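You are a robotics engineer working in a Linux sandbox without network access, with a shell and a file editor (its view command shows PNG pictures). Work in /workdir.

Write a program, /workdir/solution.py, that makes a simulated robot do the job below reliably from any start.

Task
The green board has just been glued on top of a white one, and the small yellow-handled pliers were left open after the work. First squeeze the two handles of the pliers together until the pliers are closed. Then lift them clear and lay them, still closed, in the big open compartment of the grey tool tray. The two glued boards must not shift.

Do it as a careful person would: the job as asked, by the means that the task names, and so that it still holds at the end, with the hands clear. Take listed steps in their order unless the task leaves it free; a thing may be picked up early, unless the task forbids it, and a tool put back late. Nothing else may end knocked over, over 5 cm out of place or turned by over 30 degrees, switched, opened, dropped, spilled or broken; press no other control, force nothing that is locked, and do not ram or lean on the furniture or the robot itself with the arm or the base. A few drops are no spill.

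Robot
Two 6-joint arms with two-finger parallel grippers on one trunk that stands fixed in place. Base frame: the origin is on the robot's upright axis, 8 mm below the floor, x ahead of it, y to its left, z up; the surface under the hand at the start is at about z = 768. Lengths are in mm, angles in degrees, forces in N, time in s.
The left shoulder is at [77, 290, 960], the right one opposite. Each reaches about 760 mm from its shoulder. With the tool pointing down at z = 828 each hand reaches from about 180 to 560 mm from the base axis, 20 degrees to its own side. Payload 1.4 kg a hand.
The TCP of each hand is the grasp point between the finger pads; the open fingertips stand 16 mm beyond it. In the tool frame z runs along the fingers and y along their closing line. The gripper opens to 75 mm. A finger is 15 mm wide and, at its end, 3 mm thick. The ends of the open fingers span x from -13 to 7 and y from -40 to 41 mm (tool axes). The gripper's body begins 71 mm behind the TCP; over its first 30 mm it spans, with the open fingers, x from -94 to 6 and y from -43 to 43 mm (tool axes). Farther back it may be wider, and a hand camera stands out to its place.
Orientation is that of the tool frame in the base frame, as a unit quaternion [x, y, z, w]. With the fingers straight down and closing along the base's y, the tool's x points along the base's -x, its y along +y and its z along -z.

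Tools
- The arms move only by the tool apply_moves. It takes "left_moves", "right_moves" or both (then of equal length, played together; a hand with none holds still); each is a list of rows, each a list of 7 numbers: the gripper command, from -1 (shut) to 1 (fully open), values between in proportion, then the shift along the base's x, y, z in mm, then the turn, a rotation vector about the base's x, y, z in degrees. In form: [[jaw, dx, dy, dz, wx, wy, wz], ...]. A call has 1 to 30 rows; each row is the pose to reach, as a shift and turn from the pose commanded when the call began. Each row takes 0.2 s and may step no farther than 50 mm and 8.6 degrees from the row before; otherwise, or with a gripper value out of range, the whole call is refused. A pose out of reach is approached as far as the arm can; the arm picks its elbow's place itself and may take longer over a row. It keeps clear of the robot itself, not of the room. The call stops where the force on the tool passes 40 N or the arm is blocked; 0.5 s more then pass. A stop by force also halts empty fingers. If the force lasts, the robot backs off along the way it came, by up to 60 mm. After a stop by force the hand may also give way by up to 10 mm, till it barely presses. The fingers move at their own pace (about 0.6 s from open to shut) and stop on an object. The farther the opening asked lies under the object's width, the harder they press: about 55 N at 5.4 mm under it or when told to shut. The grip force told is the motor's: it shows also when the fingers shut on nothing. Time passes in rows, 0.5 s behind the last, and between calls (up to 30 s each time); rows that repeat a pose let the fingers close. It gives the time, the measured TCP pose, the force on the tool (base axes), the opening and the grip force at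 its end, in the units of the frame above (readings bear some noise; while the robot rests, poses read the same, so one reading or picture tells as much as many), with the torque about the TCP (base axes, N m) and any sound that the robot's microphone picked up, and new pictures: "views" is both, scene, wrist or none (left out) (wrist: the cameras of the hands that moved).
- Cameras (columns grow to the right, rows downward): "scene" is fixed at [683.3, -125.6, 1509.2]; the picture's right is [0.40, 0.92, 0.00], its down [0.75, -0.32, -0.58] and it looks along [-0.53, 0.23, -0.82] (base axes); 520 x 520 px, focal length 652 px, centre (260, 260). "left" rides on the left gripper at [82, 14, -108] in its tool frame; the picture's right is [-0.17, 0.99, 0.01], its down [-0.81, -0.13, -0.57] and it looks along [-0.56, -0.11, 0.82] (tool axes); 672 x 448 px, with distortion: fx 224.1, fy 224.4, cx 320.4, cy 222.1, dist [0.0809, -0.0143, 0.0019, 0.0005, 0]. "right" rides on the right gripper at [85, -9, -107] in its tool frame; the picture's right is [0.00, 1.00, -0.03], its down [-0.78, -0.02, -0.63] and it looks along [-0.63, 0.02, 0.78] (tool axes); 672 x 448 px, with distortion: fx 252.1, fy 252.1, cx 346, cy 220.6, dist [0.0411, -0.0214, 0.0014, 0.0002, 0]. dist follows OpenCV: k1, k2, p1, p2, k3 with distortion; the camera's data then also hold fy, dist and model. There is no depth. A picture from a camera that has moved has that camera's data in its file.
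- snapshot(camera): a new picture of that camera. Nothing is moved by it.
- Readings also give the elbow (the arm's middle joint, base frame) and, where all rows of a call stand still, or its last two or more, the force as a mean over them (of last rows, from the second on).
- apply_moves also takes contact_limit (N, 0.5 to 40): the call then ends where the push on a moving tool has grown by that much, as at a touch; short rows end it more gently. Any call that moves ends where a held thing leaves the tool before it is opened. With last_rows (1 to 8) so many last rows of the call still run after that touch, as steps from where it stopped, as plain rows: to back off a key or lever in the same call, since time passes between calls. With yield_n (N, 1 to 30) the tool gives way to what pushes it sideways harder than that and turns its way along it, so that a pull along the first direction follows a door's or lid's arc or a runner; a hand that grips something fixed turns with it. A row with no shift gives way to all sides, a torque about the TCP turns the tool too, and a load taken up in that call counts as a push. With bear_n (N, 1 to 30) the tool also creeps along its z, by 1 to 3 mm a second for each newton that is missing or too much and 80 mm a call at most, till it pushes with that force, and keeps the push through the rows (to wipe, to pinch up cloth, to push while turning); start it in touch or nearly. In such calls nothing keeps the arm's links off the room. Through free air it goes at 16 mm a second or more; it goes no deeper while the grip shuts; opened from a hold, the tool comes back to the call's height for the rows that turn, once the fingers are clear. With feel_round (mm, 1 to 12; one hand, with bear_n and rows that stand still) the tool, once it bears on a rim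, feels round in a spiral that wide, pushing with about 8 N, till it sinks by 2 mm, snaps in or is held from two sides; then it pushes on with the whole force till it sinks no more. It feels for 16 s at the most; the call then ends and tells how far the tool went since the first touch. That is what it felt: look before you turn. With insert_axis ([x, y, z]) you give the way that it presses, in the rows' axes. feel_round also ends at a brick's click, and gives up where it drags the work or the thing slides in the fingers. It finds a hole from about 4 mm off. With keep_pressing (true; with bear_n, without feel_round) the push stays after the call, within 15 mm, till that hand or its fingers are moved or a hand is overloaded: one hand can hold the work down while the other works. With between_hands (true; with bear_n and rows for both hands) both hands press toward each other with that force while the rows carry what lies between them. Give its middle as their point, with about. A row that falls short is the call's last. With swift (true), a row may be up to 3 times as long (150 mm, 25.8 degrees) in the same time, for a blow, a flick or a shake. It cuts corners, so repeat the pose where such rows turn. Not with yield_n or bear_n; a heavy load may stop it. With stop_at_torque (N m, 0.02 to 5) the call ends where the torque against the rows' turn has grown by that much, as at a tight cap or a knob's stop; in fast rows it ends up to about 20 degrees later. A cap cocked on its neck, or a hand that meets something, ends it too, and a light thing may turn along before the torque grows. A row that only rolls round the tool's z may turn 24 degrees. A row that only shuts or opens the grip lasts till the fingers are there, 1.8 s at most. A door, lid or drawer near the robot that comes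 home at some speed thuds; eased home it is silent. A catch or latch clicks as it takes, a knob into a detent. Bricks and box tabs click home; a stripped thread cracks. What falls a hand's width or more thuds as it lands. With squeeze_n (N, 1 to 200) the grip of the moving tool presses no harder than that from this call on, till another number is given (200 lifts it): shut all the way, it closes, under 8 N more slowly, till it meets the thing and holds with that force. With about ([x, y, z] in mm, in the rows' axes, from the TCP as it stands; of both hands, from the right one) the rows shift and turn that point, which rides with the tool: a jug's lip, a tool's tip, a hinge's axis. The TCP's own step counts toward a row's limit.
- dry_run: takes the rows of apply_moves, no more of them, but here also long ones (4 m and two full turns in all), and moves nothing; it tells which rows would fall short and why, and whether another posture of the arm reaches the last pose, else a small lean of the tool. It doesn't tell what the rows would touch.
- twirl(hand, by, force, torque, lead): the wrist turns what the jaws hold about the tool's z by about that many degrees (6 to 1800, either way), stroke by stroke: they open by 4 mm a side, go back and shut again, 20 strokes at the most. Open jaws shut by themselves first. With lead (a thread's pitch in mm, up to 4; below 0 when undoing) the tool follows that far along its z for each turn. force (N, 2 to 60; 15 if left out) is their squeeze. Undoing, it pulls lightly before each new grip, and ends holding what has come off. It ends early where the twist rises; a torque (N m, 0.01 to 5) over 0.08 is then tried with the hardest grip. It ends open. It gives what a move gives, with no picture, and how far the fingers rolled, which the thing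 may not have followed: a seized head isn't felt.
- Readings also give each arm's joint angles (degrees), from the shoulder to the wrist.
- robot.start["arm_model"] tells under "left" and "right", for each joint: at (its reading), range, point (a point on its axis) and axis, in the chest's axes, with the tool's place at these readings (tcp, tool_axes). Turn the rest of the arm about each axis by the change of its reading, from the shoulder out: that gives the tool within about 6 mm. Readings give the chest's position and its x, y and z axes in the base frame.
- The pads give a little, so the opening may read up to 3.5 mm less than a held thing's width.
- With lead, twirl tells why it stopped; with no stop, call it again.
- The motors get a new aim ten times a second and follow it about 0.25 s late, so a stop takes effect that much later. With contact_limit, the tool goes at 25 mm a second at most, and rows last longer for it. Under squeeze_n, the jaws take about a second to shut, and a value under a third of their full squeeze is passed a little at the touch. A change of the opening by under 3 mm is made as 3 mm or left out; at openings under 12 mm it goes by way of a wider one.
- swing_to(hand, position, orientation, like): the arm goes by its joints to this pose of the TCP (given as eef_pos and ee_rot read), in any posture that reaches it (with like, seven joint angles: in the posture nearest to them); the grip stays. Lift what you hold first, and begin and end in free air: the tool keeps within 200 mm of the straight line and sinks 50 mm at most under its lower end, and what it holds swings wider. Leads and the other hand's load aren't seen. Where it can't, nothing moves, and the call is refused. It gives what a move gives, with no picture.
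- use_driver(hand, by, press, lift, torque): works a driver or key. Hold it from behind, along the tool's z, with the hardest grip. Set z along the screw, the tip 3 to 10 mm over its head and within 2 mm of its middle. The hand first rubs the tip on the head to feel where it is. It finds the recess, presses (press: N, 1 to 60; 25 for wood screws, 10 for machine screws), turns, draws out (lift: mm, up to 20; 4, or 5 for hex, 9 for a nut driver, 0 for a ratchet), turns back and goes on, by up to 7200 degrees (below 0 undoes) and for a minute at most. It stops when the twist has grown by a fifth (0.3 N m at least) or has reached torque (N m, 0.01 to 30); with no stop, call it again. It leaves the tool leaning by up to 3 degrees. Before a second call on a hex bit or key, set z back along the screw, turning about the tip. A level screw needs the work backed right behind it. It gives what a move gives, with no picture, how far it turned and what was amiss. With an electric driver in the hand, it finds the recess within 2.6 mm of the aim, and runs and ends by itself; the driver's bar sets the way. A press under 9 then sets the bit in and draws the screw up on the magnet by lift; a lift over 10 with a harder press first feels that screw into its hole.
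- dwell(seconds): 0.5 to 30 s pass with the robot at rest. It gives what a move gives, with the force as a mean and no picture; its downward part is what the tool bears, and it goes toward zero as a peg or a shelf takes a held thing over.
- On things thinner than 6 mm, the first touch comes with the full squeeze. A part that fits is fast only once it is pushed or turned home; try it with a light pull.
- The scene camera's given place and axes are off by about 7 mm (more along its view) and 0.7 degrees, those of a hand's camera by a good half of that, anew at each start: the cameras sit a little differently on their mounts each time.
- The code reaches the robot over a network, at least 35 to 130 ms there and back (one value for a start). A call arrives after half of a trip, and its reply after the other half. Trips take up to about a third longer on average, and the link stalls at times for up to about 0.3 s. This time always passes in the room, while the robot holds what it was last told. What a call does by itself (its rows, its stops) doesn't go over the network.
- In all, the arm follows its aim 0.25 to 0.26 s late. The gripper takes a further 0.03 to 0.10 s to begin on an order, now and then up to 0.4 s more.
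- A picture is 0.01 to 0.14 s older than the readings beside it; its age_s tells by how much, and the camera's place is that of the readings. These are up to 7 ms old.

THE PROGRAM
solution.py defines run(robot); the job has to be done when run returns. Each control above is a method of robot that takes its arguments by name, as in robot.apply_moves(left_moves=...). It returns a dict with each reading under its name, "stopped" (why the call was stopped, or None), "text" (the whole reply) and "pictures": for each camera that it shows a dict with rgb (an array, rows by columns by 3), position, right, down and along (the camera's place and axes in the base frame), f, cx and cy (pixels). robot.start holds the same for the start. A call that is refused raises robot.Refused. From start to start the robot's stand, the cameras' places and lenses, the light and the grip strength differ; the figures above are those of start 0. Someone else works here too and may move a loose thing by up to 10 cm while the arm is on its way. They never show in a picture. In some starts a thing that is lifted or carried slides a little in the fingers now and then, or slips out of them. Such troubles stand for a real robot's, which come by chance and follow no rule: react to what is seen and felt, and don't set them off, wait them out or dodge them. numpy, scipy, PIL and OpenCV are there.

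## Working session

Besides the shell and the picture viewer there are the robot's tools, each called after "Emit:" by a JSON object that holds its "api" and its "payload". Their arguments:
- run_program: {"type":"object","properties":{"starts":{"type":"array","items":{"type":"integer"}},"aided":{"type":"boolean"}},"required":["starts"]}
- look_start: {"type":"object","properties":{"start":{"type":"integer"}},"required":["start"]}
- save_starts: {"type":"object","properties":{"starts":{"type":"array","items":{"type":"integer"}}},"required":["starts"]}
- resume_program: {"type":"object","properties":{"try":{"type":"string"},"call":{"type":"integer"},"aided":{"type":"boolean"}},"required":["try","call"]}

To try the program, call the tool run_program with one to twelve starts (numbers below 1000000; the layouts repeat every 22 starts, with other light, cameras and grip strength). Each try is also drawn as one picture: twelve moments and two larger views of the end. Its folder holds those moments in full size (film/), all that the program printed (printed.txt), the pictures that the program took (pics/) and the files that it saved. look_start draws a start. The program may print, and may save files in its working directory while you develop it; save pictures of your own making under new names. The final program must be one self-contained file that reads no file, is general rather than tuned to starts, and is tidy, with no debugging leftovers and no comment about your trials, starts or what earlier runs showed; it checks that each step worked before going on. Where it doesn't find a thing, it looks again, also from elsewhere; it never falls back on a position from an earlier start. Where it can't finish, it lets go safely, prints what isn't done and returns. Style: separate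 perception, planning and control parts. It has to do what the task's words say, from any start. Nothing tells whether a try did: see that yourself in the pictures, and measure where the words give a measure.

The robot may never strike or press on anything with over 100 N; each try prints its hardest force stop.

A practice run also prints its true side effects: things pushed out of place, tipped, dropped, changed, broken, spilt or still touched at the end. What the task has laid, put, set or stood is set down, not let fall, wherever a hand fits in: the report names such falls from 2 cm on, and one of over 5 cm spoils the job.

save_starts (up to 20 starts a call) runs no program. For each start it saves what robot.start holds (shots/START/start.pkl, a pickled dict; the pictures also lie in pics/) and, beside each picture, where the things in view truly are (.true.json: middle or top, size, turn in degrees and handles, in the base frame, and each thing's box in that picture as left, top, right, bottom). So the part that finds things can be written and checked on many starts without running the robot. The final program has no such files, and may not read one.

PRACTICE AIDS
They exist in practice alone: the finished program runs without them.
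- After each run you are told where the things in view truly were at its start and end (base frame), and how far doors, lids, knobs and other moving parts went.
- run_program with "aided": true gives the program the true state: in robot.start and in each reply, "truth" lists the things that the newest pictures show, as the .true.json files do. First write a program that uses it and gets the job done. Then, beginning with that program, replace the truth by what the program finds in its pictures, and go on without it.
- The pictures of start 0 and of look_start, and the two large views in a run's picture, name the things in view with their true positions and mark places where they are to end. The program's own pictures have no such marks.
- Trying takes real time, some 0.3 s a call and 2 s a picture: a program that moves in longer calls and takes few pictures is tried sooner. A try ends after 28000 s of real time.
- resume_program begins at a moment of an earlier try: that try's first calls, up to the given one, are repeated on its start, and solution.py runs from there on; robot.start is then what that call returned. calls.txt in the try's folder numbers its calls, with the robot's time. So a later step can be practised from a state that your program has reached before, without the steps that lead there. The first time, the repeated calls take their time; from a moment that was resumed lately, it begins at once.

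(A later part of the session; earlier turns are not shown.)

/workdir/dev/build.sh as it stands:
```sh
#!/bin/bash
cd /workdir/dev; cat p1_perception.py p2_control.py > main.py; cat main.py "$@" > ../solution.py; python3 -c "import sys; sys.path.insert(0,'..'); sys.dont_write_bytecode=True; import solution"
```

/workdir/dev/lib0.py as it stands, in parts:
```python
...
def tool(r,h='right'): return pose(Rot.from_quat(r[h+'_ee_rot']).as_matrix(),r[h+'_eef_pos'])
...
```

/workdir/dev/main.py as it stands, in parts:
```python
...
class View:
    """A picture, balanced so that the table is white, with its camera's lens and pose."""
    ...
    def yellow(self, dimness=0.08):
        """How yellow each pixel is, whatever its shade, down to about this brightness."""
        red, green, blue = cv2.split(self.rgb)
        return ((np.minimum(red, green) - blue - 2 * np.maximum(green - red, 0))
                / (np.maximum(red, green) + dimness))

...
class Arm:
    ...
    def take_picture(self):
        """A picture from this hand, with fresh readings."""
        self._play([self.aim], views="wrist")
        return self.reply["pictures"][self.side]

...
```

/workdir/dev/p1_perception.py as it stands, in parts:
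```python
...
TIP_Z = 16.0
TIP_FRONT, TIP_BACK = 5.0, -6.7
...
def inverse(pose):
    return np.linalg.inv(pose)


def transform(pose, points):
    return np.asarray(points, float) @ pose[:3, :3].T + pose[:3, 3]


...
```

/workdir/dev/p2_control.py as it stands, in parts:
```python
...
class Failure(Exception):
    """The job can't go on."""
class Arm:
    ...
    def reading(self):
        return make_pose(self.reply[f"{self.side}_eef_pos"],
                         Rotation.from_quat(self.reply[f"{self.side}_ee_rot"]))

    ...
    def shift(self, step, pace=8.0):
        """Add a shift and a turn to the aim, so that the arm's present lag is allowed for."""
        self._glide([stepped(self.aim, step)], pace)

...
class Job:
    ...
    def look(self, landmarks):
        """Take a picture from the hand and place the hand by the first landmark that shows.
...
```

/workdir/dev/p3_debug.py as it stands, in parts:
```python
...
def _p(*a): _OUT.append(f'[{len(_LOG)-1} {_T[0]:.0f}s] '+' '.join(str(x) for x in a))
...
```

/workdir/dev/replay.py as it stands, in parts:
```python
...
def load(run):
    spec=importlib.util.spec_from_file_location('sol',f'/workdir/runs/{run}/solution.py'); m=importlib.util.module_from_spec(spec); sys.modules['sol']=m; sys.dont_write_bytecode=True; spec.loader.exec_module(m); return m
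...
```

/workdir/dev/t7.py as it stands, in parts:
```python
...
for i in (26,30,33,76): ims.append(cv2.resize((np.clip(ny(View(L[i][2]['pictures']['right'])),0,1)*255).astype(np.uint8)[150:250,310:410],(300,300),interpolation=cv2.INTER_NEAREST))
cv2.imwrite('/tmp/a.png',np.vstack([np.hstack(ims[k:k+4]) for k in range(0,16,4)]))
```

```bash
cd /workdir/dev && cat > tr.py <<'E'
import sys,pickle,glob,numpy as np
np.set_printoptions(precision=1,suppress=True,linewidth=200)
run=glob.glob(f'/workdir/runs/{sys.argv[1]}')[0]; a,b=int(sys.argv[2]),int(sys.argv[3])
L=pickle.load(open(run+'/log.pkl','rb')); seen={}; aim=np.array(L[0][2]['right_eef_pos'],float)
for i,(n,k,r) in enumerate(L):
    if 'right_moves' in k: aim=aim+k['right_moves'][-1][1:4]
    ch=[]
    for t in r.get('truth') or []:
        if 'centre' in t and 'yaw' in t:
            m=np.r_[t['centre'],t['yaw'],t.get('tilt',0)]; o=seen.setdefault(t['name'],m)
            if np.abs((m-o+180)%360-180).max()>.1: ch.append(f"{t['name'].split()[0]} {m.astype(int)}"); seen[t['name']]=m
    if a<=i<=b and 'right_eef_pos' in r: print(i,np.array(r['right_eef_pos']),'lag',np.array(r['right_eef_pos'])-aim,'F',np.array(r['right_wrist_force']),r['right_opening'],*ch)
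E
for s in 3 7; do grep -v fit_pl ../runs/010_start$s/out.txt | cut -c1-150 | sed -n '7,15p'; python3 tr.py 010_start$s 13 32; done
```

```text
[13 23s] look ['board'] err [ 5.1  0.3  1.3 -1.6  0.1  0.3] tips above table 74.4 tilt 0.4 lag 4.9 tcp [ 425.8 -140.   854.8]
[15 26s] look ['board'] err [ 5.   0.2  1.4 -1.4  0.   0.3] tips above table 49.4 tilt 0.6 lag 4.8 tcp [ 426.7 -140.8  829.8]
[17 28s] look ['board'] err [ 5.3  0.4  1.2 -1.5  0.2  0.3] tips above table 35.9 tilt 0.4 lag 4.8 tcp [ 426.1 -141.4  816.3]
[25 35s] lower 10.7 True lag 5.0 f [-1.8, -0.8, 1.0]
[26 36s] look ['board'] err [ 5.1  0.2  1.2 -1.4  0.1  0.3] tips above table 25.0 tilt 0.4 lag 5.0 tcp [ 426.9 -141.   805.3]
[27 37s] straddle ok
[29 40s] check_held opening 14.6 force 42.4 held [38.   3.  11.9] yaw -176.1 slope 0.6 size 1.024 spread 4.5 
[29 40s] squeeze ok
[31 43s] look ['board', 'tray'] err [ 9.8 -2.1  0.5 -1.3  0.2 -0.4] tips above table 39.4 tilt 1.2 lag -8.6 tcp [ 429.2 -145.3  819.8]
13 [ 420.7 -140.3  853.5] lag [0.8 0.8 4.9] F [-0.9 -0.3  0.9] 51.1
14 [ 421.8 -140.9  828.4] lag [1.5 1.3 4.8] F [-0.6  0.3  1.4] 51.1
15 [ 421.7 -141.   828.4] lag [1.4 1.2 4.8] F [-1.1  1.1  1.5] 51.1
16 [ 420.8 -141.8  815.1] lag [1.1 0.7 4.8] F [-0.6  0.   1.1] 51.1
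17 [ 420.8 -141.8  815.1] lag [1.1 0.7 4.8] F [ 0.5 -0.5  2.2] 51.1
18 [ 421.6 -141.2  813. ] lag [1.9 1.3 5.7] F [-0.3  1.8  1.9] 51.1
19 [ 420.7 -141.6  809.7] lag [1.  0.9 5.4] F [-0.9 -0.8  2. ] 51.1
20 [ 421.3 -141.4  807.6] lag [1.6 1.1 5.4] F [-1.8 -0.8  2. ] 51.1
21 [ 421.3 -141.6  806.5] lag [1.6 0.9 5.5] F [-0.2  0.3  1.7] 51.1
22 [ 421.3 -141.6  806.5] lag [1.6 0.9 6. ] F [-0.7  0.8  2.4] 51.1
23 [ 421.4 -141.3  805.3] lag [1.7 1.2 5.4] F [-2.4 -0.6  1.7] 51.1
24 [ 421.4 -141.3  805.2] lag [1.7 1.2 5.7] F [-1.1 -0.4  1.7] 51.1
25 [ 421.7 -141.2  804.1] lag [2.  1.3 5. ] F [-1.8 -0.8  1. ] 51.1
26 [ 421.8 -141.2  804.1] lag [2.1 1.3 5. ] F [-0.9  0.   2.6] 51.1
27 [ 421.5 -141.3  804.3] lag [1.8 1.2 1.7] F [-0.8 -0.4  1. ] 51.1
28 [ 422.1 -142.2  804.2] lag [2.4 0.3 1.6] F [0.3 0.7 1.6] 14.6 small [ 414 -161  792  180    0] green [ 412 -160  782  176    0]
29 [ 422.1 -142.2  804.2] lag [2.4 0.3 1.6] F [ 1.  -0.2  1.1] 14.6
30 [ 419.5 -143.1  819.4] lag [-2.6 -0.9 -8.5] F [ 4.   1.9 -2.6] 14.6 small [ 411 -163  807  180    1]
31 [ 419.4 -143.2  819.3] lag [-2.7 -1.  -8.6] F [ 1.7  1.1 -1.6] 14.6
32 [378.6  90.6 829.1] lag [0.8 1.2 2.5] F [-6.5 -9.8 -0.4] 14.6 small [369  71 813 170   6]
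[11 19s] look ['board'] err [-1.1  3.3 19.5 -1.7 -0.4  0.2] tips above table 74.7 tilt 0.1 lag 5.2 tcp [ 378.9 -144.6  871.2]
[13 22s] look ['board'] err [-1.   3.3 19.5 -1.7 -0.3  0.2] tips above table 50.8 tilt 0.2 lag 6.3 tcp [ 378.6 -149.   847.3]
[15 24s] look ['board'] err [-1.2  3.1 19.6 -1.6 -0.4  0.3] tips above table 35.9 tilt 0.1 lag 5.7 tcp [ 378.7 -148.8  832.3]
[23 32s] lower 10.5 True lag 4.2 f [-1.9, -0.4, 1.8]
[24 32s] look ['board'] err [-0.9  3.1 19.8 -1.6 -0.3  0.2] tips above table 24.7 tilt 0.0 lag 4.3 tcp [ 378.4 -149.6  821.2]
[25 34s] straddle ok
[27 37s] check_held opening 13.9 force 44.0 held [35.8  1.7 10.7] yaw -176.6 slope 2.2 size 1.023 spread 4.5 
[27 37s] squeeze ok
[29 39s] look ['board', 'tray'] err [ 2.2  2.6 19.  -1.6 -0.5 -0.5] tips above table 41.0 tilt 1.5 lag -7.2 tcp [ 376.4 -153.3  837.7]
13 [ 379.6 -152.3  827.8] lag [1.3 1.3 6.3] F [-0.9  0.6  1.7] 51.0
14 [ 379.7 -152.1  812.8] lag [1.6 1.7 5.8] F [-3.8 -1.3  1.8] 51.0
15 [ 379.9 -151.9  812.7] lag [1.8 1.9 5.7] F [0.2 0.9 1.8] 51.0
16 [ 379.8 -152.3  809.2] lag [1.7 1.5 5.2] F [-0.7  0.3  0.7] 51.0
17 [ 379.6 -152.7  806.3] lag [1.5 1.1 5.3] F [-0.3 -0.4  1.2] 51.0
18 [ 379.6 -152.4  804.7] lag [1.5 1.4 5.2] F [-0.7  0.5  1.5] 51.0
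19 [ 379.5 -153.   803.7] lag [1.4 0.8 5. ] F [-1.1  0.6  1.3] 51.0
20 [ 379.2 -153.   803.2] lag [1.1 0.8 4.9] F [-1.4 -0.2  1.7] 51.0
21 [ 379.7 -153.   803.2] lag [1.6 0.8 5.3] F [2.4 1.5 1.9] 51.0
22 [ 379.5 -152.9  803.1] lag [1.4 0.9 5.6] F [-0.3  0.8  1.7] 51.0
23 [ 379.3 -152.6  801.3] lag [1.2 1.2 4.2] F [-1.9 -0.4  1.8] 51.0
24 [ 379.3 -152.7  801.4] lag [1.2 1.1 4.3] F [-0.8  0.4  1. ] 51.0
25 [ 379.  -152.8  801.8] lag [0.9 1.  1.9] F [-0.4 -0.6  0.3] 51.0
26 [ 377.6 -153.8  801.8] lag [-0.5 -0.   1.9] F [-1.3  0.4  1.2] 13.9 small [ 372 -173  791 -174    1] green [ 373 -173  781 -180    0]
27 [ 377.6 -153.8  801.8] lag [-0.5 -0.   1.9] F [ 0.1 -0.3  0.3] 13.9
28 [ 374.1 -155.9  818.7] lag [-3.5 -2.1 -7.2] F [-0.1  1.3 -3.7] 13.9 small [ 369 -175  807 -174    1]
29 [ 374.2 -155.9  818.7] lag [-3.4 -2.1 -7.2] F [ 0.   0.6 -2.4] 13.9
30 [307.5  68.8 826.3] lag [ 1.4 -1.2  2.1] F [-4.3 -7.6 -1. ] 13.9 small [303  49 810 174   6]
31 [307.6  68.9 826.4] lag [ 1.5 -1.1  2.2] F [-2.9 -4.3 -0.7] 13.9
32 [304.3  73.8 803.8] lag [ 0.  -2.9 -7.3] F [ 6.4  8.  -2.4] 13.9 small [300  54 785 174   9]
```

```bash
cd /workdir/dev && cat > x_touch.py <<'E'


def _squeeze(self,pliers,grip):
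    arm=self.arm
    arm.shift([0,0,-2.5,0,0,0])
    for k in range(9):
        arm.shift([0,0,-0.7,0,0,0])
        self.look(['board'])
        h=transform(inverse(self.bench.board)@arm.pose,[[x,y*arm.opening/2,TIP_Z] for y in (-1,1) for x in (TIP_FRONT,TIP_BACK)])[:,2]
        _p('TOUCH',np.round(h,2).tolist(),f'{arm.lag:.1f} {arm.reading[2,3]:.1f}')
    raise Failure('x')
Job.squeeze=_squeeze
Job.withdraw=lambda s:None
E
./build.sh p3_debug.py x_touch.py; for s in 1 2 3 4 5 6 7 8; do grep -B2 -m1 'straddle ok' ../runs/010_start$s/out.txt | head -1 | cut -c1-120; done
```

```text
[27 33s] look ['board'] err [ 0.4  0.6 -9.7  1.  -0.9  0. ] tips above table 25.5 tilt 0.3 lag 5.3 tcp [390.7 -99.7 797.
[22 31s] look ['board'] err [ 2.5  2.5 -1.6 -0.6 -0.9  0.4] tips above table 25.9 tilt 0.2 lag 3.7 tcp [ 361.1 -207.6  7
[26 36s] look ['board'] err [ 5.1  0.2  1.2 -1.4  0.1  0.3] tips above table 25.0 tilt 0.4 lag 5.0 tcp [ 426.9 -141.   8
[27 34s] look ['board'] err [-5.6  2.   6.9 -1.3 -1.6  0.4] tips above table 25.0 tilt 0.8 lag 7.0 tcp [445.5 -62.  812.
[23 31s] look ['board'] err [ 2.8  1.4  0.9 -1.3  1.9  0.3] tips above table 25.5 tilt 0.5 lag 4.1 tcp [ 359.3 -124.5  8
[46 53s] look ['board'] err [ -3.9  -3.4 -15.9   2.9  -3.2  -0.2] tips above table 24.6 tilt 1.0 lag 5.3 tcp [ 427.9 -12
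[24 32s] look ['board'] err [-0.9  3.1 19.8 -1.6 -0.3  0.2] tips above table 24.7 tilt 0.0 lag 4.3 tcp [ 378.4 -149.6  8
[22 29s] look ['board'] err [ 1.   2.9  3.6 -2.4  1.3  0.3] tips above table 26.0 tilt 0.2 lag 4.6 tcp [ 381.7 -125.4  8
```

Emit:
{"api": "run_program", "payload": {"starts": [1,2,3,4,5,7,8,17], "aided": true}}

```text
start 1: the program ran to its end; ended at 49 s after 47 calls; force stops 0; side effects: rough lid is still touched; picture: runs/011_start1/film.png
truly, at the start (base frame, mm): small pliers middle [388.0, -116.0, 794.0], turned -180.0 degrees; pliers handle middle [382.0, -106.0, 795.0], turned to 0.0 degrees (shut -16.0, open 3.0); grey tool tray top [315.0, 115.0, 769.0], turned -180.0 degrees; green printed cover middle [388.0, -116.0, 784.0], turned -180.0 degrees; white printed plaque middle [388.0, -116.0, 772.0], turned -180.0 degrees; grey tool tray middle [337.0, 83.0, 779.0], turned -180.0 degrees; blue screwdriver middle [372.0, 112.0, 778.0], turned -180.0 degrees; white yarn skein middle [519.0, 51.0, 805.0], turned -11.0 degrees; crochet hook middle [446.0, 200.0, 769.0], turned -180.0 degrees; white yarn length middle [529.0, 211.0, 774.0]; white printed bracket middle [649.0, -274.0, 788.0], turned -180.0 degrees; tweezer leg middle [587.0, 113.0, 771.0], turned to -0.0 degrees (shut 0.0, open 6.0); hex driver middle [608.0, 197.0, 772.0], turned -180.0 degrees
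truly, at the end (base frame, mm): small pliers middle [388.0, -116.0, 794.0], turned -180.0 degrees; pliers handle middle [382.0, -106.0, 795.0], turned to 0.0 degrees (shut -16.0, open 3.0); grey tool tray top [315.0, 115.0, 769.0], turned -180.0 degrees; green printed cover middle [388.0, -116.0, 784.0], turned -180.0 degrees; white printed plaque middle [388.0, -116.0, 772.0], turned -180.0 degrees; grey tool tray middle [337.0, 83.0, 779.0], turned -180.0 degrees; blue screwdriver middle [372.0, 112.0, 778.0], turned -180.0 degrees; white yarn skein middle [519.0, 51.0, 805.0], turned -11.0 degrees; tweezer leg middle [587.0, 113.0, 771.0], turned to -0.0 degrees (shut 0.0, open 6.0); crochet hook middle [446.0, 200.0, 769.0], turned -180.0 degrees; white printed bracket middle [649.0, -274.0, 788.0], turned -180.0 degrees; white yarn length middle [529.0, 211.0, 774.0]; hex driver middle [608.0, 197.0, 772.0], turned -180.0 degrees
truly, parts that move: pliers handle turns from -16 (shut) to 3 (open) degrees: 0 at the start, 0 to 0 on the way, 0 at the end; tweezer leg turns from 0 (shut) to 6 (open) degrees: -0 at the start, -0 to -0 on the way, -0 at the end
Not done: the pliers don't lie closed in the tray, because x.

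start 2: the program ran to its end; ended at 49 s after 43 calls; force stops 0; side effects: rough lid is still touched; picture: runs/011_start2/film.png
truly, at the start (base frame, mm): small pliers middle [354.0, -228.0, 780.0], turned 174.0 degrees; pliers handle middle [349.0, -216.0, 781.0], turned to -0.0 degrees (shut -16.0, open 3.0); grey tool tray top [309.0, 2.0, 755.0], turned 179.0 degrees; green printed cover middle [354.0, -228.0, 770.0], turned 174.0 degrees; white printed plaque middle [354.0, -228.0, 758.0], turned 174.0 degrees; grey tool tray middle [331.0, -31.0, 765.0], turned 179.0 degrees; blue screwdriver middle [365.0, 1.0, 763.0], turned 174.0 degrees; crochet hook middle [448.0, 79.0, 755.0], turned 174.0 degrees; white yarn skein middle [504.0, -77.0, 791.0], turned -17.0 degrees; white yarn length middle [518.0, 82.0, 760.0]; yarn end middle [539.0, -140.0, 758.0]; tweezer leg middle [578.0, -23.0, 756.0], turned to -0.0 degrees (shut 0.0, open 6.0); black tweezers middle [580.0, -17.0, 758.0], turned 174.0 degrees; hex driver middle [608.0, 58.0, 757.0], turned 174.0 degrees; white printed bracket middle [595.0, -415.0, 774.0], turned 174.0 degrees
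truly, at the end (base frame, mm): small pliers middle [354.0, -228.0, 780.0], turned 174.0 degrees; pliers handle middle [349.0, -216.0, 781.0], turned to -0.0 degrees (shut -16.0, open 3.0); grey tool tray top [309.0, 2.0, 755.0], turned 179.0 degrees; green printed cover middle [354.0, -228.0, 770.0], turned 174.0 degrees; white printed plaque middle [354.0, -228.0, 758.0], turned 174.0 degrees; grey tool tray middle [331.0, -31.0, 765.0], turned 179.0 degrees; blue screwdriver middle [365.0, 1.0, 763.0], turned 174.0 degrees; yarn end middle [539.0, -140.0, 758.0]; white yarn skein middle [504.0, -77.0, 791.0], turned -17.0 degrees; tweezer leg middle [578.0, -23.0, 756.0], turned to -0.0 degrees (shut 0.0, open 6.0); black tweezers middle [580.0, -17.0, 758.0], turned 174.0 degrees; crochet hook middle [448.0, 79.0, 755.0], turned 174.0 degrees; white printed bracket middle [595.0, -415.0, 774.0], turned 174.0 degrees; white yarn length middle [518.0, 82.0, 760.0]; hex driver middle [608.0, 58.0, 757.0], turned 174.0 degrees
truly, parts that move: pliers handle turns from -16 (shut) to 3 (open) degrees: -0 at the start, -0 to -0 on the way, -0 at the end; tweezer leg turns from 0 (shut) to 6 (open) degrees: -0 at the start, -0 to -0 on the way, -0 at the end
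Not done: the pliers don't lie closed in the tray, because x.

start 3: the program ran to its end; ended at 51 s after 45 calls; force stops 0; side effects: rough lid is still touched; picture: runs/011_start3/film.png
truly, at the start (base frame, mm): small pliers middle [417.0, -161.0, 792.0], turned 175.0 degrees; pliers handle middle [412.0, -150.0, 793.0], turned to -0.0 degrees (shut -16.0, open 3.0); grey tool tray top [365.0, 76.0, 767.0], turned 175.0 degrees; green printed cover middle [417.0, -161.0, 782.0], turned 175.0 degrees; white printed plaque middle [417.0, -161.0, 770.0], turned 175.0 degrees; grey tool tray middle [384.0, 41.0, 777.0], turned 175.0 degrees; blue screwdriver middle [422.0, 68.0, 775.0], turned 175.0 degrees; crochet hook middle [503.0, 148.0, 767.0], turned 175.0 degrees; white yarn skein middle [562.0, -7.0, 803.0], turned -16.0 degrees; white yarn length middle [572.0, 151.0, 771.0]; yarn end middle [599.0, -69.0, 770.0]; white printed bracket middle [662.0, -343.0, 786.0], turned 175.0 degrees; tweezer leg middle [636.0, 49.0, 768.0], turned to -0.0 degrees (shut 0.0, open 6.0)
truly, at the end (base frame, mm): small pliers middle [417.0, -161.0, 792.0], turned 175.0 degrees; pliers handle middle [412.0, -150.0, 793.0], turned to -0.0 degrees (shut -16.0, open 3.0); grey tool tray top [365.0, 76.0, 767.0], turned 175.0 degrees; green printed cover middle [417.0, -161.0, 782.0], turned 175.0 degrees; white printed plaque middle [417.0, -161.0, 770.0], turned 175.0 degrees; grey tool tray middle [384.0, 41.0, 777.0], turned 175.0 degrees; blue screwdriver middle [422.0, 68.0, 775.0], turned 175.0 degrees; yarn end middle [599.0, -69.0, 770.0]; white yarn skein middle [562.0, -7.0, 803.0], turned -16.0 degrees; tweezer leg middle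 [636.0, 49.0, 768.0], turned to -0.0 degrees (shut 0.0, open 6.0); crochet hook middle [503.0, 148.0, 767.0], turned 175.0 degrees; white printed bracket middle [662.0, -343.0, 786.0], turned 175.0 degrees; white yarn length middle [572.0, 151.0, 771.0]; hex driver middle [664.0, 131.0, 769.0], turned 175.0 degrees
truly, parts that move: pliers handle turns from -16 (shut) to 3 (open) degrees: -0 at the start, -0 to -0 on the way, -0 at the end; tweezer leg turns from 0 (shut) to 6 (open) degrees: -0 at the start, -0 to -0 on the way, -0 at the end
Not done: the pliers don't lie closed in the tray, because x.

start 4: the program ran to its end; ended at 50 s after 48 calls; force stops 0; side effects: rough lid is still touched; picture: runs/011_start4/film.png
truly, at the start (base frame, mm): small pliers middle [443.0, -86.0, 793.0], turned -176.0 degrees; pliers handle middle [436.0, -75.0, 794.0], turned to -0.0 degrees (shut -16.0, open 3.0); grey tool tray top [354.0, 136.0, 767.0], turned -176.0 degrees; green printed cover middle [443.0, -86.0, 783.0], turned -176.0 degrees; white printed plaque middle [443.0, -86.0, 771.0], turned -176.0 degrees; grey tool tray middle [378.0, 105.0, 778.0], turned -176.0 degrees; blue screwdriver middle [412.0, 141.0, 776.0], turned -176.0 degrees; crochet hook middle [481.0, 233.0, 768.0], turned -176.0 degrees; white yarn skein middle [563.0, 90.0, 804.0], turned -7.0 degrees; white yarn length middle [560.0, 262.0, 772.0]; yarn end middle [609.0, 34.0, 771.0]
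truly, at the end (base frame, mm): small pliers middle [443.0, -86.0, 793.0], turned -176.0 degrees; pliers handle middle [436.0, -75.0, 794.0], turned to -0.0 degrees (shut -16.0, open 3.0); grey tool tray top [354.0, 136.0, 767.0], turned -176.0 degrees; green printed cover middle [443.0, -86.0, 783.0], turned -176.0 degrees; white printed plaque middle [443.0, -86.0, 771.0], turned -176.0 degrees; grey tool tray middle [378.0, 105.0, 778.0], turned -176.0 degrees; blue screwdriver middle [412.0, 141.0, 776.0], turned -176.0 degrees; yarn end middle [609.0, 34.0, 771.0]; white yarn skein middle [563.0, 90.0, 804.0], turned -7.0 degrees; tweezer leg middle [627.0, 156.0, 769.0], turned to -0.0 degrees (shut 0.0, open 6.0); black tweezers middle [628.0, 162.0, 771.0], turned -176.0 degrees; crochet hook middle [481.0, 233.0, 768.0], turned -176.0 degrees; white printed bracket middle [714.0, -227.0, 788.0], turned -176.0 degrees; white yarn length middle [560.0, 262.0, 772.0]; hex driver middle [642.0, 241.0, 770.0], turned -176.0 degrees
truly, parts that move: pliers handle turns from -16 (shut) to 3 (open) degrees: -0 at the start, -0 to -0 on the way, -0 at the end; tweezer leg turns from 0 (shut) to 6 (open) degrees: -0 at the start, -0 to -0 on the way, -0 at the end
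Not done: the pliers don't lie closed in the tray, because x.

start 5: the program ran to its end; ended at 47 s after 43 calls; force stops 0; side effects: rough lid is still touched; picture: runs/011_start5/film.png
truly, at the start (base frame, mm): small pliers middle [355.0, -150.0, 790.0], turned -176.0 degrees; pliers handle middle [349.0, -141.0, 790.0], turned to -0.0 degrees (shut -16.0, open 3.0); grey tool tray top [270.0, 75.0, 764.0], turned -176.0 degrees; green printed cover middle [355.0, -150.0, 780.0], turned -176.0 degrees; white printed plaque middle [355.0, -150.0, 768.0], turned -176.0 degrees; blue screwdriver middle [326.0, 76.0, 773.0], turned -176.0 degrees; grey tool tray middle [294.0, 45.0, 775.0], turned -176.0 degrees; crochet hook middle [396.0, 168.0, 765.0], turned -176.0 degrees; white yarn skein middle [477.0, 24.0, 801.0], turned -7.0 degrees; white yarn length middle [480.0, 188.0, 769.0]; tweezer leg middle [541.0, 90.0, 766.0], turned to -0.0 degrees (shut 0.0, open 6.0); black tweezers middle [542.0, 96.0, 768.0], turned -176.0 degrees; hex driver middle [557.0, 175.0, 768.0], turned -176.0 degrees; white printed bracket middle [625.0, -294.0, 783.0], turned -176.0 degrees
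truly, at the end (base frame, mm): small pliers middle [356.0, -151.0, 790.0], turned -176.0 degrees; pliers handle middle [349.0, -141.0, 790.0], turned to -0.0 degrees (shut -16.0, open 3.0); grey tool tray top [270.0, 75.0, 764.0], turned -176.0 degrees; green printed cover middle [356.0, -151.0, 780.0], turned -176.0 degrees; white printed plaque middle [356.0, -150.0, 768.0], turned -176.0 degrees; grey tool tray middle [294.0, 45.0, 775.0], turned -176.0 degrees; blue screwdriver middle [326.0, 76.0, 773.0], turned -176.0 degrees; white yarn skein middle [477.0, 24.0, 801.0], turned -7.0 degrees; tweezer leg middle [541.0, 90.0, 766.0], turned to -0.0 degrees (shut 0.0, open 6.0); black tweezers middle [542.0, 96.0, 768.0], turned -176.0 degrees; crochet hook middle [396.0, 168.0, 765.0], turned -176.0 degrees; white printed bracket middle [625.0, -294.0, 783.0], turned -176.0 degrees; white yarn length middle [480.0, 188.0, 769.0]; hex driver middle [557.0, 175.0, 768.0], turned -176.0 degrees
truly, parts that move: pliers handle turns from -16 (shut) to 3 (open) degrees: -0 at the start, -0 to -0 on the way, -0 at the end; tweezer leg turns from 0 (shut) to 6 (open) degrees: -0 at the start, -0 to -0 on the way, -0 at the end
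Not done: the pliers don't lie closed in the tray, because x.

start 7: the program ran to its end; ended at 49 s after 44 calls; force stops 0; side effects: rough lid is still touched; picture: runs/011_start7/film.png
truly, at the start (base frame, mm): small pliers middle [375.0, -174.0, 791.0], turned 180.0 degrees; pliers handle middle [370.0, -163.0, 791.0], turned to -0.1 degrees (shut -16.0, open 3.0); grey tool tray top [306.0, 56.0, 765.0], turned 180.0 degrees; green printed cover middle [375.0, -174.0, 781.0], turned 180.0 degrees; white printed plaque middle [375.0, -174.0, 769.0], turned 180.0 degrees; grey tool tray middle [327.0, 25.0, 775.0], turned 180.0 degrees; blue screwdriver middle [360.0, 53.0, 773.0], turned 180.0 degrees; white yarn skein middle [509.0, -8.0, 801.0], turned -11.0 degrees; crochet hook middle [438.0, 141.0, 765.0], turned 180.0 degrees; yarn end middle [550.0, -68.0, 769.0]; white yarn length middle [523.0, 162.0, 769.0]; tweezer leg middle [577.0, 53.0, 767.0], turned to -0.0 degrees (shut 0.0, open 6.0); white printed bracket middle [635.0, -336.0, 784.0], turned 180.0 degrees; black tweezers middle [579.0, 59.0, 769.0], turned 179.0 degrees; hex driver middle [599.0, 136.0, 768.0], turned 180.0 degrees
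truly, at the end (base frame, mm): small pliers middle [376.0, -174.0, 791.0], turned 180.0 degrees; pliers handle middle [370.0, -163.0, 791.0], turned to -0.1 degrees (shut -16.0, open 3.0); grey tool tray top [306.0, 56.0, 765.0], turned 180.0 degrees; green printed cover middle [376.0, -174.0, 781.0], turned 180.0 degrees; white printed plaque middle [375.0, -174.0, 769.0], turned 180.0 degrees; grey tool tray middle [327.0, 25.0, 775.0], turned 180.0 degrees; blue screwdriver middle [360.0, 53.0, 773.0], turned 180.0 degrees; yarn end middle [550.0, -68.0, 769.0]; white yarn skein middle [509.0, -8.0, 801.0], turned -11.0 degrees; tweezer leg middle [577.0, 53.0, 767.0], turned to -0.0 degrees (shut 0.0, open 6.0); black tweezers middle [579.0, 59.0, 769.0], turned 179.0 degrees; crochet hook middle [438.0, 141.0, 765.0], turned 180.0 degrees; white printed bracket middle [635.0, -336.0, 784.0], turned 180.0 degrees; white yarn length middle [523.0, 162.0, 769.0]; hex driver middle [599.0, 136.0, 768.0], turned 180.0 degrees
truly, parts that move: pliers handle turns from -16 (shut) to 3 (open) degrees: -0.1 at the start, -0.1 to -0.1 on the way, -0.1 at the end; tweezer leg turns from 0 (shut) to 6 (open) degrees: -0 at the start, -0 to -0 on the way, -0 at the end
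Not done: the pliers don't lie closed in the tray, because x.

start 8: the program ran to its end; ended at 45 s after 42 calls; force stops 0; side effects: rough lid is still touched; picture: runs/011_start8/film.png
truly, at the start (base frame, mm): small pliers middle [377.0, -155.0, 798.0], turned -178.0 degrees; pliers handle middle [370.0, -144.0, 798.0], turned to -0.0 degrees (shut -16.0, open 3.0); grey tool tray top [299.0, 73.0, 772.0], turned -178.0 degrees; green printed cover middle [377.0, -155.0, 787.0], turned -178.0 degrees; white printed plaque middle [377.0, -155.0, 775.0], turned -178.0 degrees; grey tool tray middle [322.0, 42.0, 782.0], turned -178.0 degrees; blue screwdriver middle [354.0, 71.0, 780.0], turned -178.0 degrees; crochet hook middle [428.0, 162.0, 772.0], turned -178.0 degrees; white yarn skein middle [504.0, 15.0, 808.0], turned -9.0 degrees; white yarn length middle [518.0, 179.0, 776.0]; yarn end middle [548.0, -43.0, 775.0]; tweezer leg middle [571.0, 78.0, 773.0], turned to -0.0 degrees (shut 0.0, open 6.0); black tweezers middle [572.0, 84.0, 775.0], turned -178.0 degrees; hex driver middle [590.0, 162.0, 775.0], turned -178.0 degrees
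truly, at the end (base frame, mm): small pliers middle [377.0, -155.0, 798.0], turned -178.0 degrees; pliers handle middle [370.0, -144.0, 798.0], turned to -0.0 degrees (shut -16.0, open 3.0); grey tool tray top [299.0, 73.0, 772.0], turned -178.0 degrees; green printed cover middle [377.0, -155.0, 787.0], turned -178.0 degrees; white printed plaque middle [377.0, -155.0, 775.0], turned -178.0 degrees; grey tool tray middle [322.0, 42.0, 782.0], turned -178.0 degrees; blue screwdriver middle [354.0, 71.0, 780.0], turned -178.0 degrees; yarn end middle [548.0, -43.0, 775.0]; white yarn skein middle [504.0, 15.0, 808.0], turned -9.0 degrees; tweezer leg middle [571.0, 78.0, 773.0], turned to -0.0 degrees (shut 0.0, open 6.0); black tweezers middle [572.0, 84.0, 775.0], turned -178.0 degrees; crochet hook middle [428.0, 162.0, 772.0], turned -178.0 degrees; white printed bracket middle [641.0, -308.0, 792.0], turned -178.0 degrees; white yarn length middle [518.0, 179.0, 776.0]; hex driver middle [590.0, 162.0, 775.0], turned -178.0 degrees
truly, parts that move: pliers handle turns from -16 (shut) to 3 (open) degrees: -0 at the start, -0 to -0 on the way, -0 at the end; tweezer leg turns from 0 (shut) to 6 (open) degrees: -0 at the start, -0 to -0 on the way, -0 at the end
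Not done: the pliers don't lie closed in the tray, because x.

start 17: the program ran to its end; ended at 50 s after 44 calls; force stops 0; side effects: rough lid is still touched; picture: runs/011_start17/film.png
truly, at the start (base frame, mm): small pliers middle [380.0, -118.0, 788.0], turned -178.0 degrees; pliers handle middle [373.0, -108.0, 788.0], turned to -0.1 degrees (shut -16.0, open 3.0); grey tool tray top [301.0, 111.0, 762.0], turned -178.0 degrees; green printed cover middle [380.0, -118.0, 778.0], turned -178.0 degrees; white printed plaque middle [380.0, -118.0, 766.0], turned -178.0 degrees; grey tool tray middle [324.0, 79.0, 773.0], turned -178.0 degrees; blue screwdriver middle [358.0, 110.0, 771.0], turned -178.0 degrees; crochet hook middle [430.0, 199.0, 763.0], turned -178.0 degrees; white yarn skein middle [507.0, 52.0, 799.0], turned -9.0 degrees; white yarn length middle [510.0, 217.0, 767.0]; yarn end middle [550.0, -6.0, 766.0]; white printed bracket middle [644.0, -270.0, 781.0], turned -178.0 degrees; tweezer leg middle [573.0, 116.0, 764.0], turned to -0.0 degrees (shut 0.0, open 6.0); black tweezers middle [574.0, 122.0, 766.0], turned -178.0 degrees; hex driver middle [592.0, 200.0, 765.0], turned -178.0 degrees
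truly, at the end (base frame, mm): small pliers middle [380.0, -118.0, 788.0], turned -178.0 degrees; pliers handle middle [374.0, -108.0, 788.0], turned to -0.1 degrees (shut -16.0, open 3.0); grey tool tray top [301.0, 111.0, 762.0], turned -178.0 degrees; green printed cover middle [380.0, -118.0, 778.0], turned -178.0 degrees; white printed plaque middle [380.0, -118.0, 766.0], turned -178.0 degrees; grey tool tray middle [324.0, 79.0, 773.0], turned -178.0 degrees; blue screwdriver middle [358.0, 110.0, 771.0], turned -178.0 degrees; yarn end middle [550.0, -6.0, 766.0]; white yarn skein middle [507.0, 52.0, 799.0], turned -9.0 degrees; tweezer leg middle [573.0, 116.0, 764.0], turned to -0.0 degrees (shut 0.0, open 6.0); black tweezers middle [574.0, 122.0, 766.0], turned -178.0 degrees; crochet hook middle [430.0, 199.0, 763.0], turned -178.0 degrees; white printed bracket middle [644.0, -270.0, 781.0], turned -178.0 degrees; white yarn length middle [510.0, 217.0, 767.0]; hex driver middle [592.0, 200.0, 765.0], turned -178.0 degrees
truly, parts that move: pliers handle turns from -16 (shut) to 3 (open) degrees: -0.1 at the start, -0.1 to -0.1 on the way, -0.1 at the end; tweezer leg turns from 0 (shut) to 6 (open) degrees: -0 at the start, -0 to -0 on the way, -0 at the end
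Not done: the pliers don't lie closed in the tray, because x.
```

```bash
cd /workdir/runs; for s in 1 2 3 4 5 7 8 17; do echo -n "$s: "; grep TOUCH 011_start$s/out.txt | python3 -c "
import sys,re
o=[]
for l in sys.stdin:
    h=eval(re.search(r'TOUCH (\[.*\])',l).group(1)); o.append('%.2f/%s'%(min(h),l.split()[-2]))
print(*o,h)"; done
```

```text
1: 1.39/4.8 1.40/5.5 1.41/6.1 1.40/6.7 1.35/7.4 1.38/8.1 1.37/8.8 1.39/9.4 1.40/10.1 [1.62, 1.65, 1.4, 1.43]
2: 1.03/4.0 1.01/4.6 0.83/4.9 0.82/5.5 0.81/6.2 0.81/6.9 0.78/7.5 0.77/8.2 0.80/8.9 [0.8, 0.87, 0.86, 0.93]
3: 1.43/4.6 0.87/4.6 0.87/5.3 0.89/6.0 0.86/6.6 0.84/7.2 0.83/7.9 0.85/8.6 0.85/9.2 [0.85, 0.9, 1.26, 1.31]
4: 1.03/4.7 0.86/5.2 0.92/5.9 0.91/6.6 0.95/7.2 0.90/7.9 0.89/8.5 0.85/9.1 0.90/9.8 [1.09, 1.23, 0.9, 1.03]
5: 1.31/4.7 0.69/4.8 0.70/5.5 0.69/6.1 0.69/6.7 0.69/7.4 0.68/8.0 0.69/8.7 0.69/9.3 [0.69, 0.72, 0.9, 0.93]
7: 1.04/4.2 0.79/4.7 0.82/5.4 0.79/6.0 0.78/6.6 0.77/7.3 0.76/7.9 0.77/8.6 0.77/9.3 [0.78, 0.77, 1.04, 1.04]
8: 1.22/4.3 0.90/4.6 0.92/5.3 0.92/6.0 0.91/6.6 0.88/7.3 0.89/7.9 0.88/8.6 0.87/8.8 [0.89, 0.87, 1.03, 1.01]
17: 0.85/4.3 0.82/5.0 0.51/5.3 0.48/6.0 0.50/6.7 0.49/7.3 0.49/8.0 0.48/8.4 0.47/9.1 [0.56, 0.63, 0.47, 0.55]
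```

```bash
cd /workdir/dev; for s in 1 2 3 4 5 6 7 8; do echo "== $s"; grep -E 'check_held|lower|REPLY' ../runs/010_start$s/out.txt | sed -e 's/check_held opening//; s/size.*//; s/force//' | cut -c1-90; grep 'fit_pliers 2' ../runs/010_start$s/out.txt | sed 's/.*\] yaw/   yaw/'; done; python3 tr.py 010_start6 50 72
```

```text
== 1
[26 33s] lower 11.9 True lag 5.2 f [-1.5, -0.9, 3.4]
[30 37s]  13.6  55.1 held [35.7  0.3 11.9] yaw -179.3 slope 1.6 
[32 40s]  13.6  54.7 held [36.6  0.2  9.7] yaw -179.8 slope 4.9 
[34 48s]  13.6  54.9 held [36.  -0.4 10.9] yaw 179.5 slope 3.2 
[37 55s]  13.3  54.8 held [35.7 -0.3 11.7] yaw 179.4 slope 2.0 
[49 65s] lower 7.7 False lag 9.9 f [0.1, 0.4, 2.8]
   yaw 60.5 slope -0.1 size 0.977 spread 12.1 r5.2 c0.04
   yaw 116.2 slope 1.1 size 0.941 spread 4.7 r4.3 c0.01
== 2
[21 30s] lower 10.8 True lag 3.7 f [-1.2, -0.4, 1.6]
[25 36s]  14.4  45.5 held [37.8  0.8  9.1] yaw -177.6 slope 5.5 
[27 38s]  14.4  45.6 held [38.6  0.2  7. ] yaw -179.3 slope 8.6 
[29 46s]  14.4  45.7 held [38.2 -0.2  7.8] yaw -179.9 slope 7.6 
[32 54s]  14.4  45.5 held [37.5  0.1  9.5] yaw -179.3 slope 5.2 
[48 68s] lower 12.9 False lag 9.5 f [0.5, 1.7, 4.2]
   yaw 52.0 slope -0.7 size 1.008 spread 12.2 r4.7 c0.04
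   yaw 53.6 slope 0.1 size 0.995 spread 4.7 r4.3 c0.01
== 3
[25 35s] lower 10.7 True lag 5.0 f [-1.8, -0.8, 1.0]
[29 40s]  14.6  42.4 held [38.   3.  11.9] yaw -176.1 slope 0.6 
[31 43s]  14.6  43.1 held [39.1  3.1  9. ] yaw -175.8 slope 4.9 
[33 50s]  14.6  42.3 held [38.9  2.8  7.4] yaw -176.6 slope 7.1 
[36 57s]  14.6  42.3 held [39.1  2.9  6.2] yaw -175.7 slope 8.8 
[52 70s] lower 12.5 False lag 9.1 f [4.1, 4.7, 3.6]
   yaw 56.3 slope 2.5 size 0.996 spread 12.6 r5.3 c0.04
   yaw 43.0 slope 1.5 size 0.966 spread 4.8 r4.5 c0.01
== 4
[26 33s] lower 14.2 True lag 7.0 f [1.3, 0.1, 2.0]
[30 38s]  15.0  46.5 held [38.6  3.1  9.3] yaw -174.8 slope 4.5 
[32 41s]  15.0  46.5 held [39.   2.4  8.6] yaw -176.8 slope 5.5 
[34 49s]  15.0  46.5 held [38.1  1.6 10.6] yaw -178.2 slope 2.8 
[36 54s]  15.0  46.1 held [38.3  1.5 10.5] yaw -178.3 slope 3.0 
[39 61s]  15.0  46.7 held [38.3  1.6 10.4] yaw -178.3 slope 3.1 
[48 69s] lower 14.3 False lag 10.2 f [-0.7, -0.9, 2.9]
   yaw 71.7 slope 0.4 size 1.053 spread 12.3 r5.2 c0.05
   yaw -43.3 slope 2.5 size 0.999 spread 5.0 r4.3 c0.02
== 5
[22 30s] lower 11.4 True lag 4.1 f [-0.3, -0.1, 1.5]
[26 35s]  12.7  49.7 held [31.7  0.7 12.6] yaw -177.7 slope 1.2 
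[28 38s]  12.7  50.2 held [32.7  0.5 10.5] yaw -178.8 slope 4.6 
[30 46s]  12.7  50.0 held [32.5 -0.2 10.4] yaw 179.9 slope 4.8 
[33 53s]  12.7  50.7 held [32.4  0.1 10.7] yaw -179.8 slope 4.3 
[48 66s] lower 12.3 False lag 10.5 f [-0.9, -2.5, 3.6]
   yaw 67.5 slope -3.5 size 0.976 spread 11.8 r4.5 c0.05
   yaw 63.7 slope 0.8 size 0.900 spread 4.7 r4.4 c0.01
== 6
[23 31s] lower 12.5 True lag 4.3 f [1.1, 0.9, 0.7]
[45 52s] lower 14.4 True lag 5.2 f [-1.0, -2.1, 1.6]
[49 56s]  15.4  55.1 held [41.   1.2  8.8] yaw -177.9 slope 4.3 
[51 59s]  15.4  55.1 held [41.3  0.8  8.1] yaw -178.9 slope 5.2 
[53 67s]  15.4  55.1 held [41.4  0.7  7. ] yaw -179.0 slope 6.8 
[56 75s]  15.4  55.0 held [41.1  0.8  8. ] yaw -178.9 slope 5.4 
[71 87s] lower 13.7 False lag 10.9 f [0.7, 1.6, 3.8]
   yaw 66.9 slope 2.9 size 1.066 spread 12.7 r4.8 c0.04
   yaw 52.5 slope 1.4 size 1.050 spread 4.9 r4.3 c0.02
== 7
[23 32s] lower 10.5 True lag 4.2 f [-1.9, -0.4, 1.8]
[27 37s]  13.9  44.0 held [35.8  1.7 10.7] yaw -176.6 slope 2.2 
[29 39s]  13.9  44.5 held [36.7  0.8  8.7] yaw -178.5 slope 5.0 
[31 47s]  13.9  44.2 held [37.6  1.   4.9] yaw -178.1 slope 10.4 
[34 54s]  13.9  44.9 held [39.3  1.1 -1.3] yaw -177.6 slope 18.8 
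[47 66s] lower 10.7 True lag 6.7 f [-0.8, -1.5, 2.6]
   yaw 64.3 slope 1.4 size 0.999 spread 12.3 r5.4 c0.05
   yaw 50.5 slope 0.8 size 0.971 spread 4.8 r4.4 c0.01
== 8
[21 29s] lower 10.1 True lag 4.6 f [-0.8, 0.1, 1.3]
[25 34s]  14.8  48.7 held [38.8 -0.4 11.7] yaw 179.8 slope 2.6 
[27 36s]  14.8  48.8 held [39.1 -0.5 11. ] yaw 179.4 slope 3.6 
[29 44s]  14.8  48.3 held [38.9 -0.4 10.3] yaw 179.4 slope 4.6 
[32 50s]  14.8  48.6 held [39.1 -0.  10. ] yaw 179.9 slope 4.9 
[45 61s] lower 12.8 False lag 10.2 f [0.4, 0.1, 3.1]
   yaw 66.4 slope 0.8 size 1.044 spread 12.4 r4.8 c0.04
   yaw 52.4 slope 0.2 size 1.015 spread 4.6 r4.3 c0.01
50 [ 427.4 -121.8  826.3] lag [ -3.3  -2.  -10.1] F [ 0.  -0.2 -2.7] 15.4 small [ 420 -135  812 -168    1]
51 [ 427.4 -121.8  826.2] lag [ -3.3  -2.  -10.2] F [ 0.2  0.  -3.1] 15.4
52 [344.7  93.8 837.1] lag [1.2 0.3 2.1] F [ -6.4 -10.7  -1.2] 15.4 small [ 330   91  817 -179    9]
53 [344.6  93.9 837.2] lag [1.1 0.4 2.2] F [-4.9 -7.  -0.3] 15.4
54 [343.3  92.7 822.1] lag [ 1.1 -0.3  2.5] F [-5.  -7.2 -1. ] 15.4 small [ 329   90  802 -179    7]
55 [345.3  95.5 806.7] lag [2.7 1.4 5.4] F [1.  2.2 1.3] 15.4 small [ 330   92  787 -179    7]
56 [345.3  95.5 806.8] lag [2.7 1.4 5.5] F [0.9 0.2 1.3] 15.4
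57 [344.6  94.5 802.1] lag [2.  0.4 3.8] F [2.9 2.2 0.5] 15.4 small [ 329   91  782 -179    7]
58 [344.3  94.5 800.8] lag [1.7 0.4 5.5] F [0.8 1.  1.8] 15.4
59 [344.7  95.  799.5] lag [2.1 0.9 7.2] F [-0.1 -0.3  0.5] 15.4 small [ 329   91  781 -179    6]
60 [344.9  94.9 798.2] lag [2.3 0.8 8.6] F [ 0.3 -0.3  1.5] 15.4 small [ 329   91  780 -179    5]
61 [344.7  95.1 796.4] lag [2.1 1.  8.9] F [ 0.2 -0.1  1.9] 15.4 small [ 330   91  779 -179    4]
62 [344.9  95.3 794.1] lag [2.3 1.2 7.7] F [4.7 7.6 3.1] 15.4 small [ 329   91  778 -179    3]
63 [345.1  95.1 793.9] lag [2.5 1.  7.9] F [-0.2 -0.6  1.8] 15.4
64 [344.9  95.3 793.8] lag [2.3 1.2 8.2] F [3.8 4.5 3.4] 15.4
65 [344.9  95.3 793.9] lag [2.3 1.2 8.7] F [3.9 5.4 3.4] 15.4
66 [344.9  95.3 793.9] lag [2.3 1.2 9.1] F [3.4 5.1 3.3] 15.4
67 [344.9  95.3 793.9] lag [2.3 1.2 9.5] F [3.8 5.1 3.8] 15.4
68 [344.9  95.3 793.7] lag [2.3 1.2 9.7] F [5.7 7.  4.6] 15.4
69 [344.9  95.3 793.7] lag [ 2.3  1.2 10.1] F [5.  6.6 4.8] 15.4 small [ 330   91  778 -179    3]
70 [344.9  95.3 793.7] lag [ 2.3  1.2 10.5] F [5.3 7.2 5. ] 15.4
71 [345.1  95.2 793.7] lag [ 2.5  1.1 10.9] F [0.7 1.6 3.8] 15.4
72 [345.1  95.1 794.3] lag [2.5 1.  2.1] F [1.6 1.2 1. ] 15.4 small [ 329   91  778 -179    3]
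```

```bash
cd /workdir/dev; cat > pitch.py <<'E'
import sys,pickle,glob,numpy as np,lib0
for run in sorted(glob.glob(f'/workdir/runs/{sys.argv[1]}')):
    L=pickle.load(open(run+'/log.pkl','rb')); o=[];ref=None;last=None
    for i,(n,k,r) in enumerate(L):
        if 'right_opening' in r and r['right_opening']<19:
            h=[t for t in r.get('truth') or [] if t['name']=='pliers handle']
            if not h: continue
            T=lib0.tool(r); a=T[:3,:3].T@h[0]['axis']; c=T[:3,:3].T@(np.array(h[0]['centre'])-T[:3,3])
            v=np.r_[np.degrees(np.arctan2(a[0],-a[2])),np.degrees(np.arcsin(a[1])),c[0],c[2]]
            if ref is None: ref=v
            if last is None or r['time_s']-last>2.2: o.append('%d:%.0fs p%.0f r%.0f x%.0f z%.0f'%(i,r['time_s'],*(v-ref))); last=r['time_s']
    print(run[-10:],' | '.join(o[:int(sys.argv[2]) if len(sys.argv)>2 else 7]))
E
python3 pitch.py '010*'
```

```text
010_start1 29:36s p0 r0 x0 z0 | 31:39s p-0 r0 x1 z1 | 33:47s p-2 r1 x-2 z4 | 35:53s p-2 r0 x-1 z4 | 38:56s p-1 r0 x-1 z4 | 41:59s p-1 r0 x-2 z4 | 44:62s p-3 r0 x-1 z3
010_start2 24:35s p0 r0 x0 z0 | 26:38s p-0 r0 x-0 z1 | 28:46s p-0 r1 x1 z2 | 30:52s p-0 r1 x1 z3 | 32:54s p0 r1 x1 z3 | 34:56s p-1 r1 x1 z2 | 37:59s p-5 r1 x1 z1
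010_start3 28:39s p0 r0 x0 z0 | 30:42s p0 r-1 x1 z0 | 32:50s p0 r0 x2 z2 | 34:55s p0 r-0 x3 z3 | 37:58s p0 r1 x3 z3 | 40:61s p-3 r0 x2 z2 | 43:63s p-6 r1 x3 z0
010_start4 29:37s p0 r0 x0 z0 | 31:40s p0 r-0 x-0 z1 | 33:49s p3 r-2 x-4 z3 | 35:54s p3 r-2 x-3 z3 | 37:59s p3 r-2 x-2 z5 | 39:61s p3 r-2 x-3 z3 | 42:64s p3 r-2 x-3 z4
010_start5 25:34s p0 r0 x0 z0 | 27:37s p0 r-0 x0 z0 | 29:46s p-1 r1 x4 z3 | 31:51s p-1 r1 x4 z3 | 33:53s p-1 r1 x4 z3 | 35:55s p-1 r1 x4 z3 | 38:58s p-4 r2 x4 z2
010_start6 48:56s p0 r0 x0 z0 | 50:58s p-0 r-0 x0 z1 | 52:66s p0 r-3 x-3 z4 | 54:72s p-0 r-3 x-2 z4 | 56:75s p0 r-3 x-2 z4 | 59:78s p-2 r-3 x-1 z3 | 62:80s p-5 r-2 x-1 z1
010_start7 26:36s p0 r0 x0 z0 | 28:39s p0 r-0 x-0 z0 | 30:46s p0 r1 x-1 z3 | 32:52s p1 r1 x1 z4 | 35:55s p-1 r1 x1 z3 | 38:58s p-4 r1 x1 z2 | 41:61s p-5 r1 x1 z0
010_start8 24:33s p0 r0 x0 z0 | 26:36s p-0 r-0 x-0 z0 | 28:43s p-0 r2 x1 z3 | 30:48s p-0 r2 x1 z3 | 32:50s p-0 r2 x1 z4 | 34:53s p-0 r2 x1 z4 | 37:55s p-3 r2 x1 z2
```

```bash
cd /workdir/dev; cat > t8.py <<'E'
from main import *
import pickle,glob,sys
rows=[]
for run in sorted(glob.glob('/workdir/runs/010_start[1237]')):
    L=pickle.load(open(run+'/log.pkl','rb')); row=[]
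    for i,(n,k,r) in enumerate(L):
        if r.get('right_opening',99)<19 and 'right' in r['pictures'] and len(row)<8:
            v=View(r['pictures']['right']); y=v.yellow()
            if not row: c=np.rint(np.argwhere(v.yellow(.6)>.6*v.yellow(.6).max()).mean(0)).astype(int)
            sl=np.s_[c[0]-45:c[0]+55,c[1]-25:c[1]+25]
            row+=[r['pictures']['right']['rgb'][sl][:,:,::-1],np.repeat((np.clip(y[sl]*1.3,0,1)*255).astype(np.uint8)[...,None],3,2)]
    rows.append(np.hstack(row))
cv2.imwrite('/tmp/a.png',cv2.resize(np.vstack(rows),None,fx=3,fy=3,interpolation=cv2.INTER_NEAREST))
E
python3 t8.py
```

```text
(no output)
```

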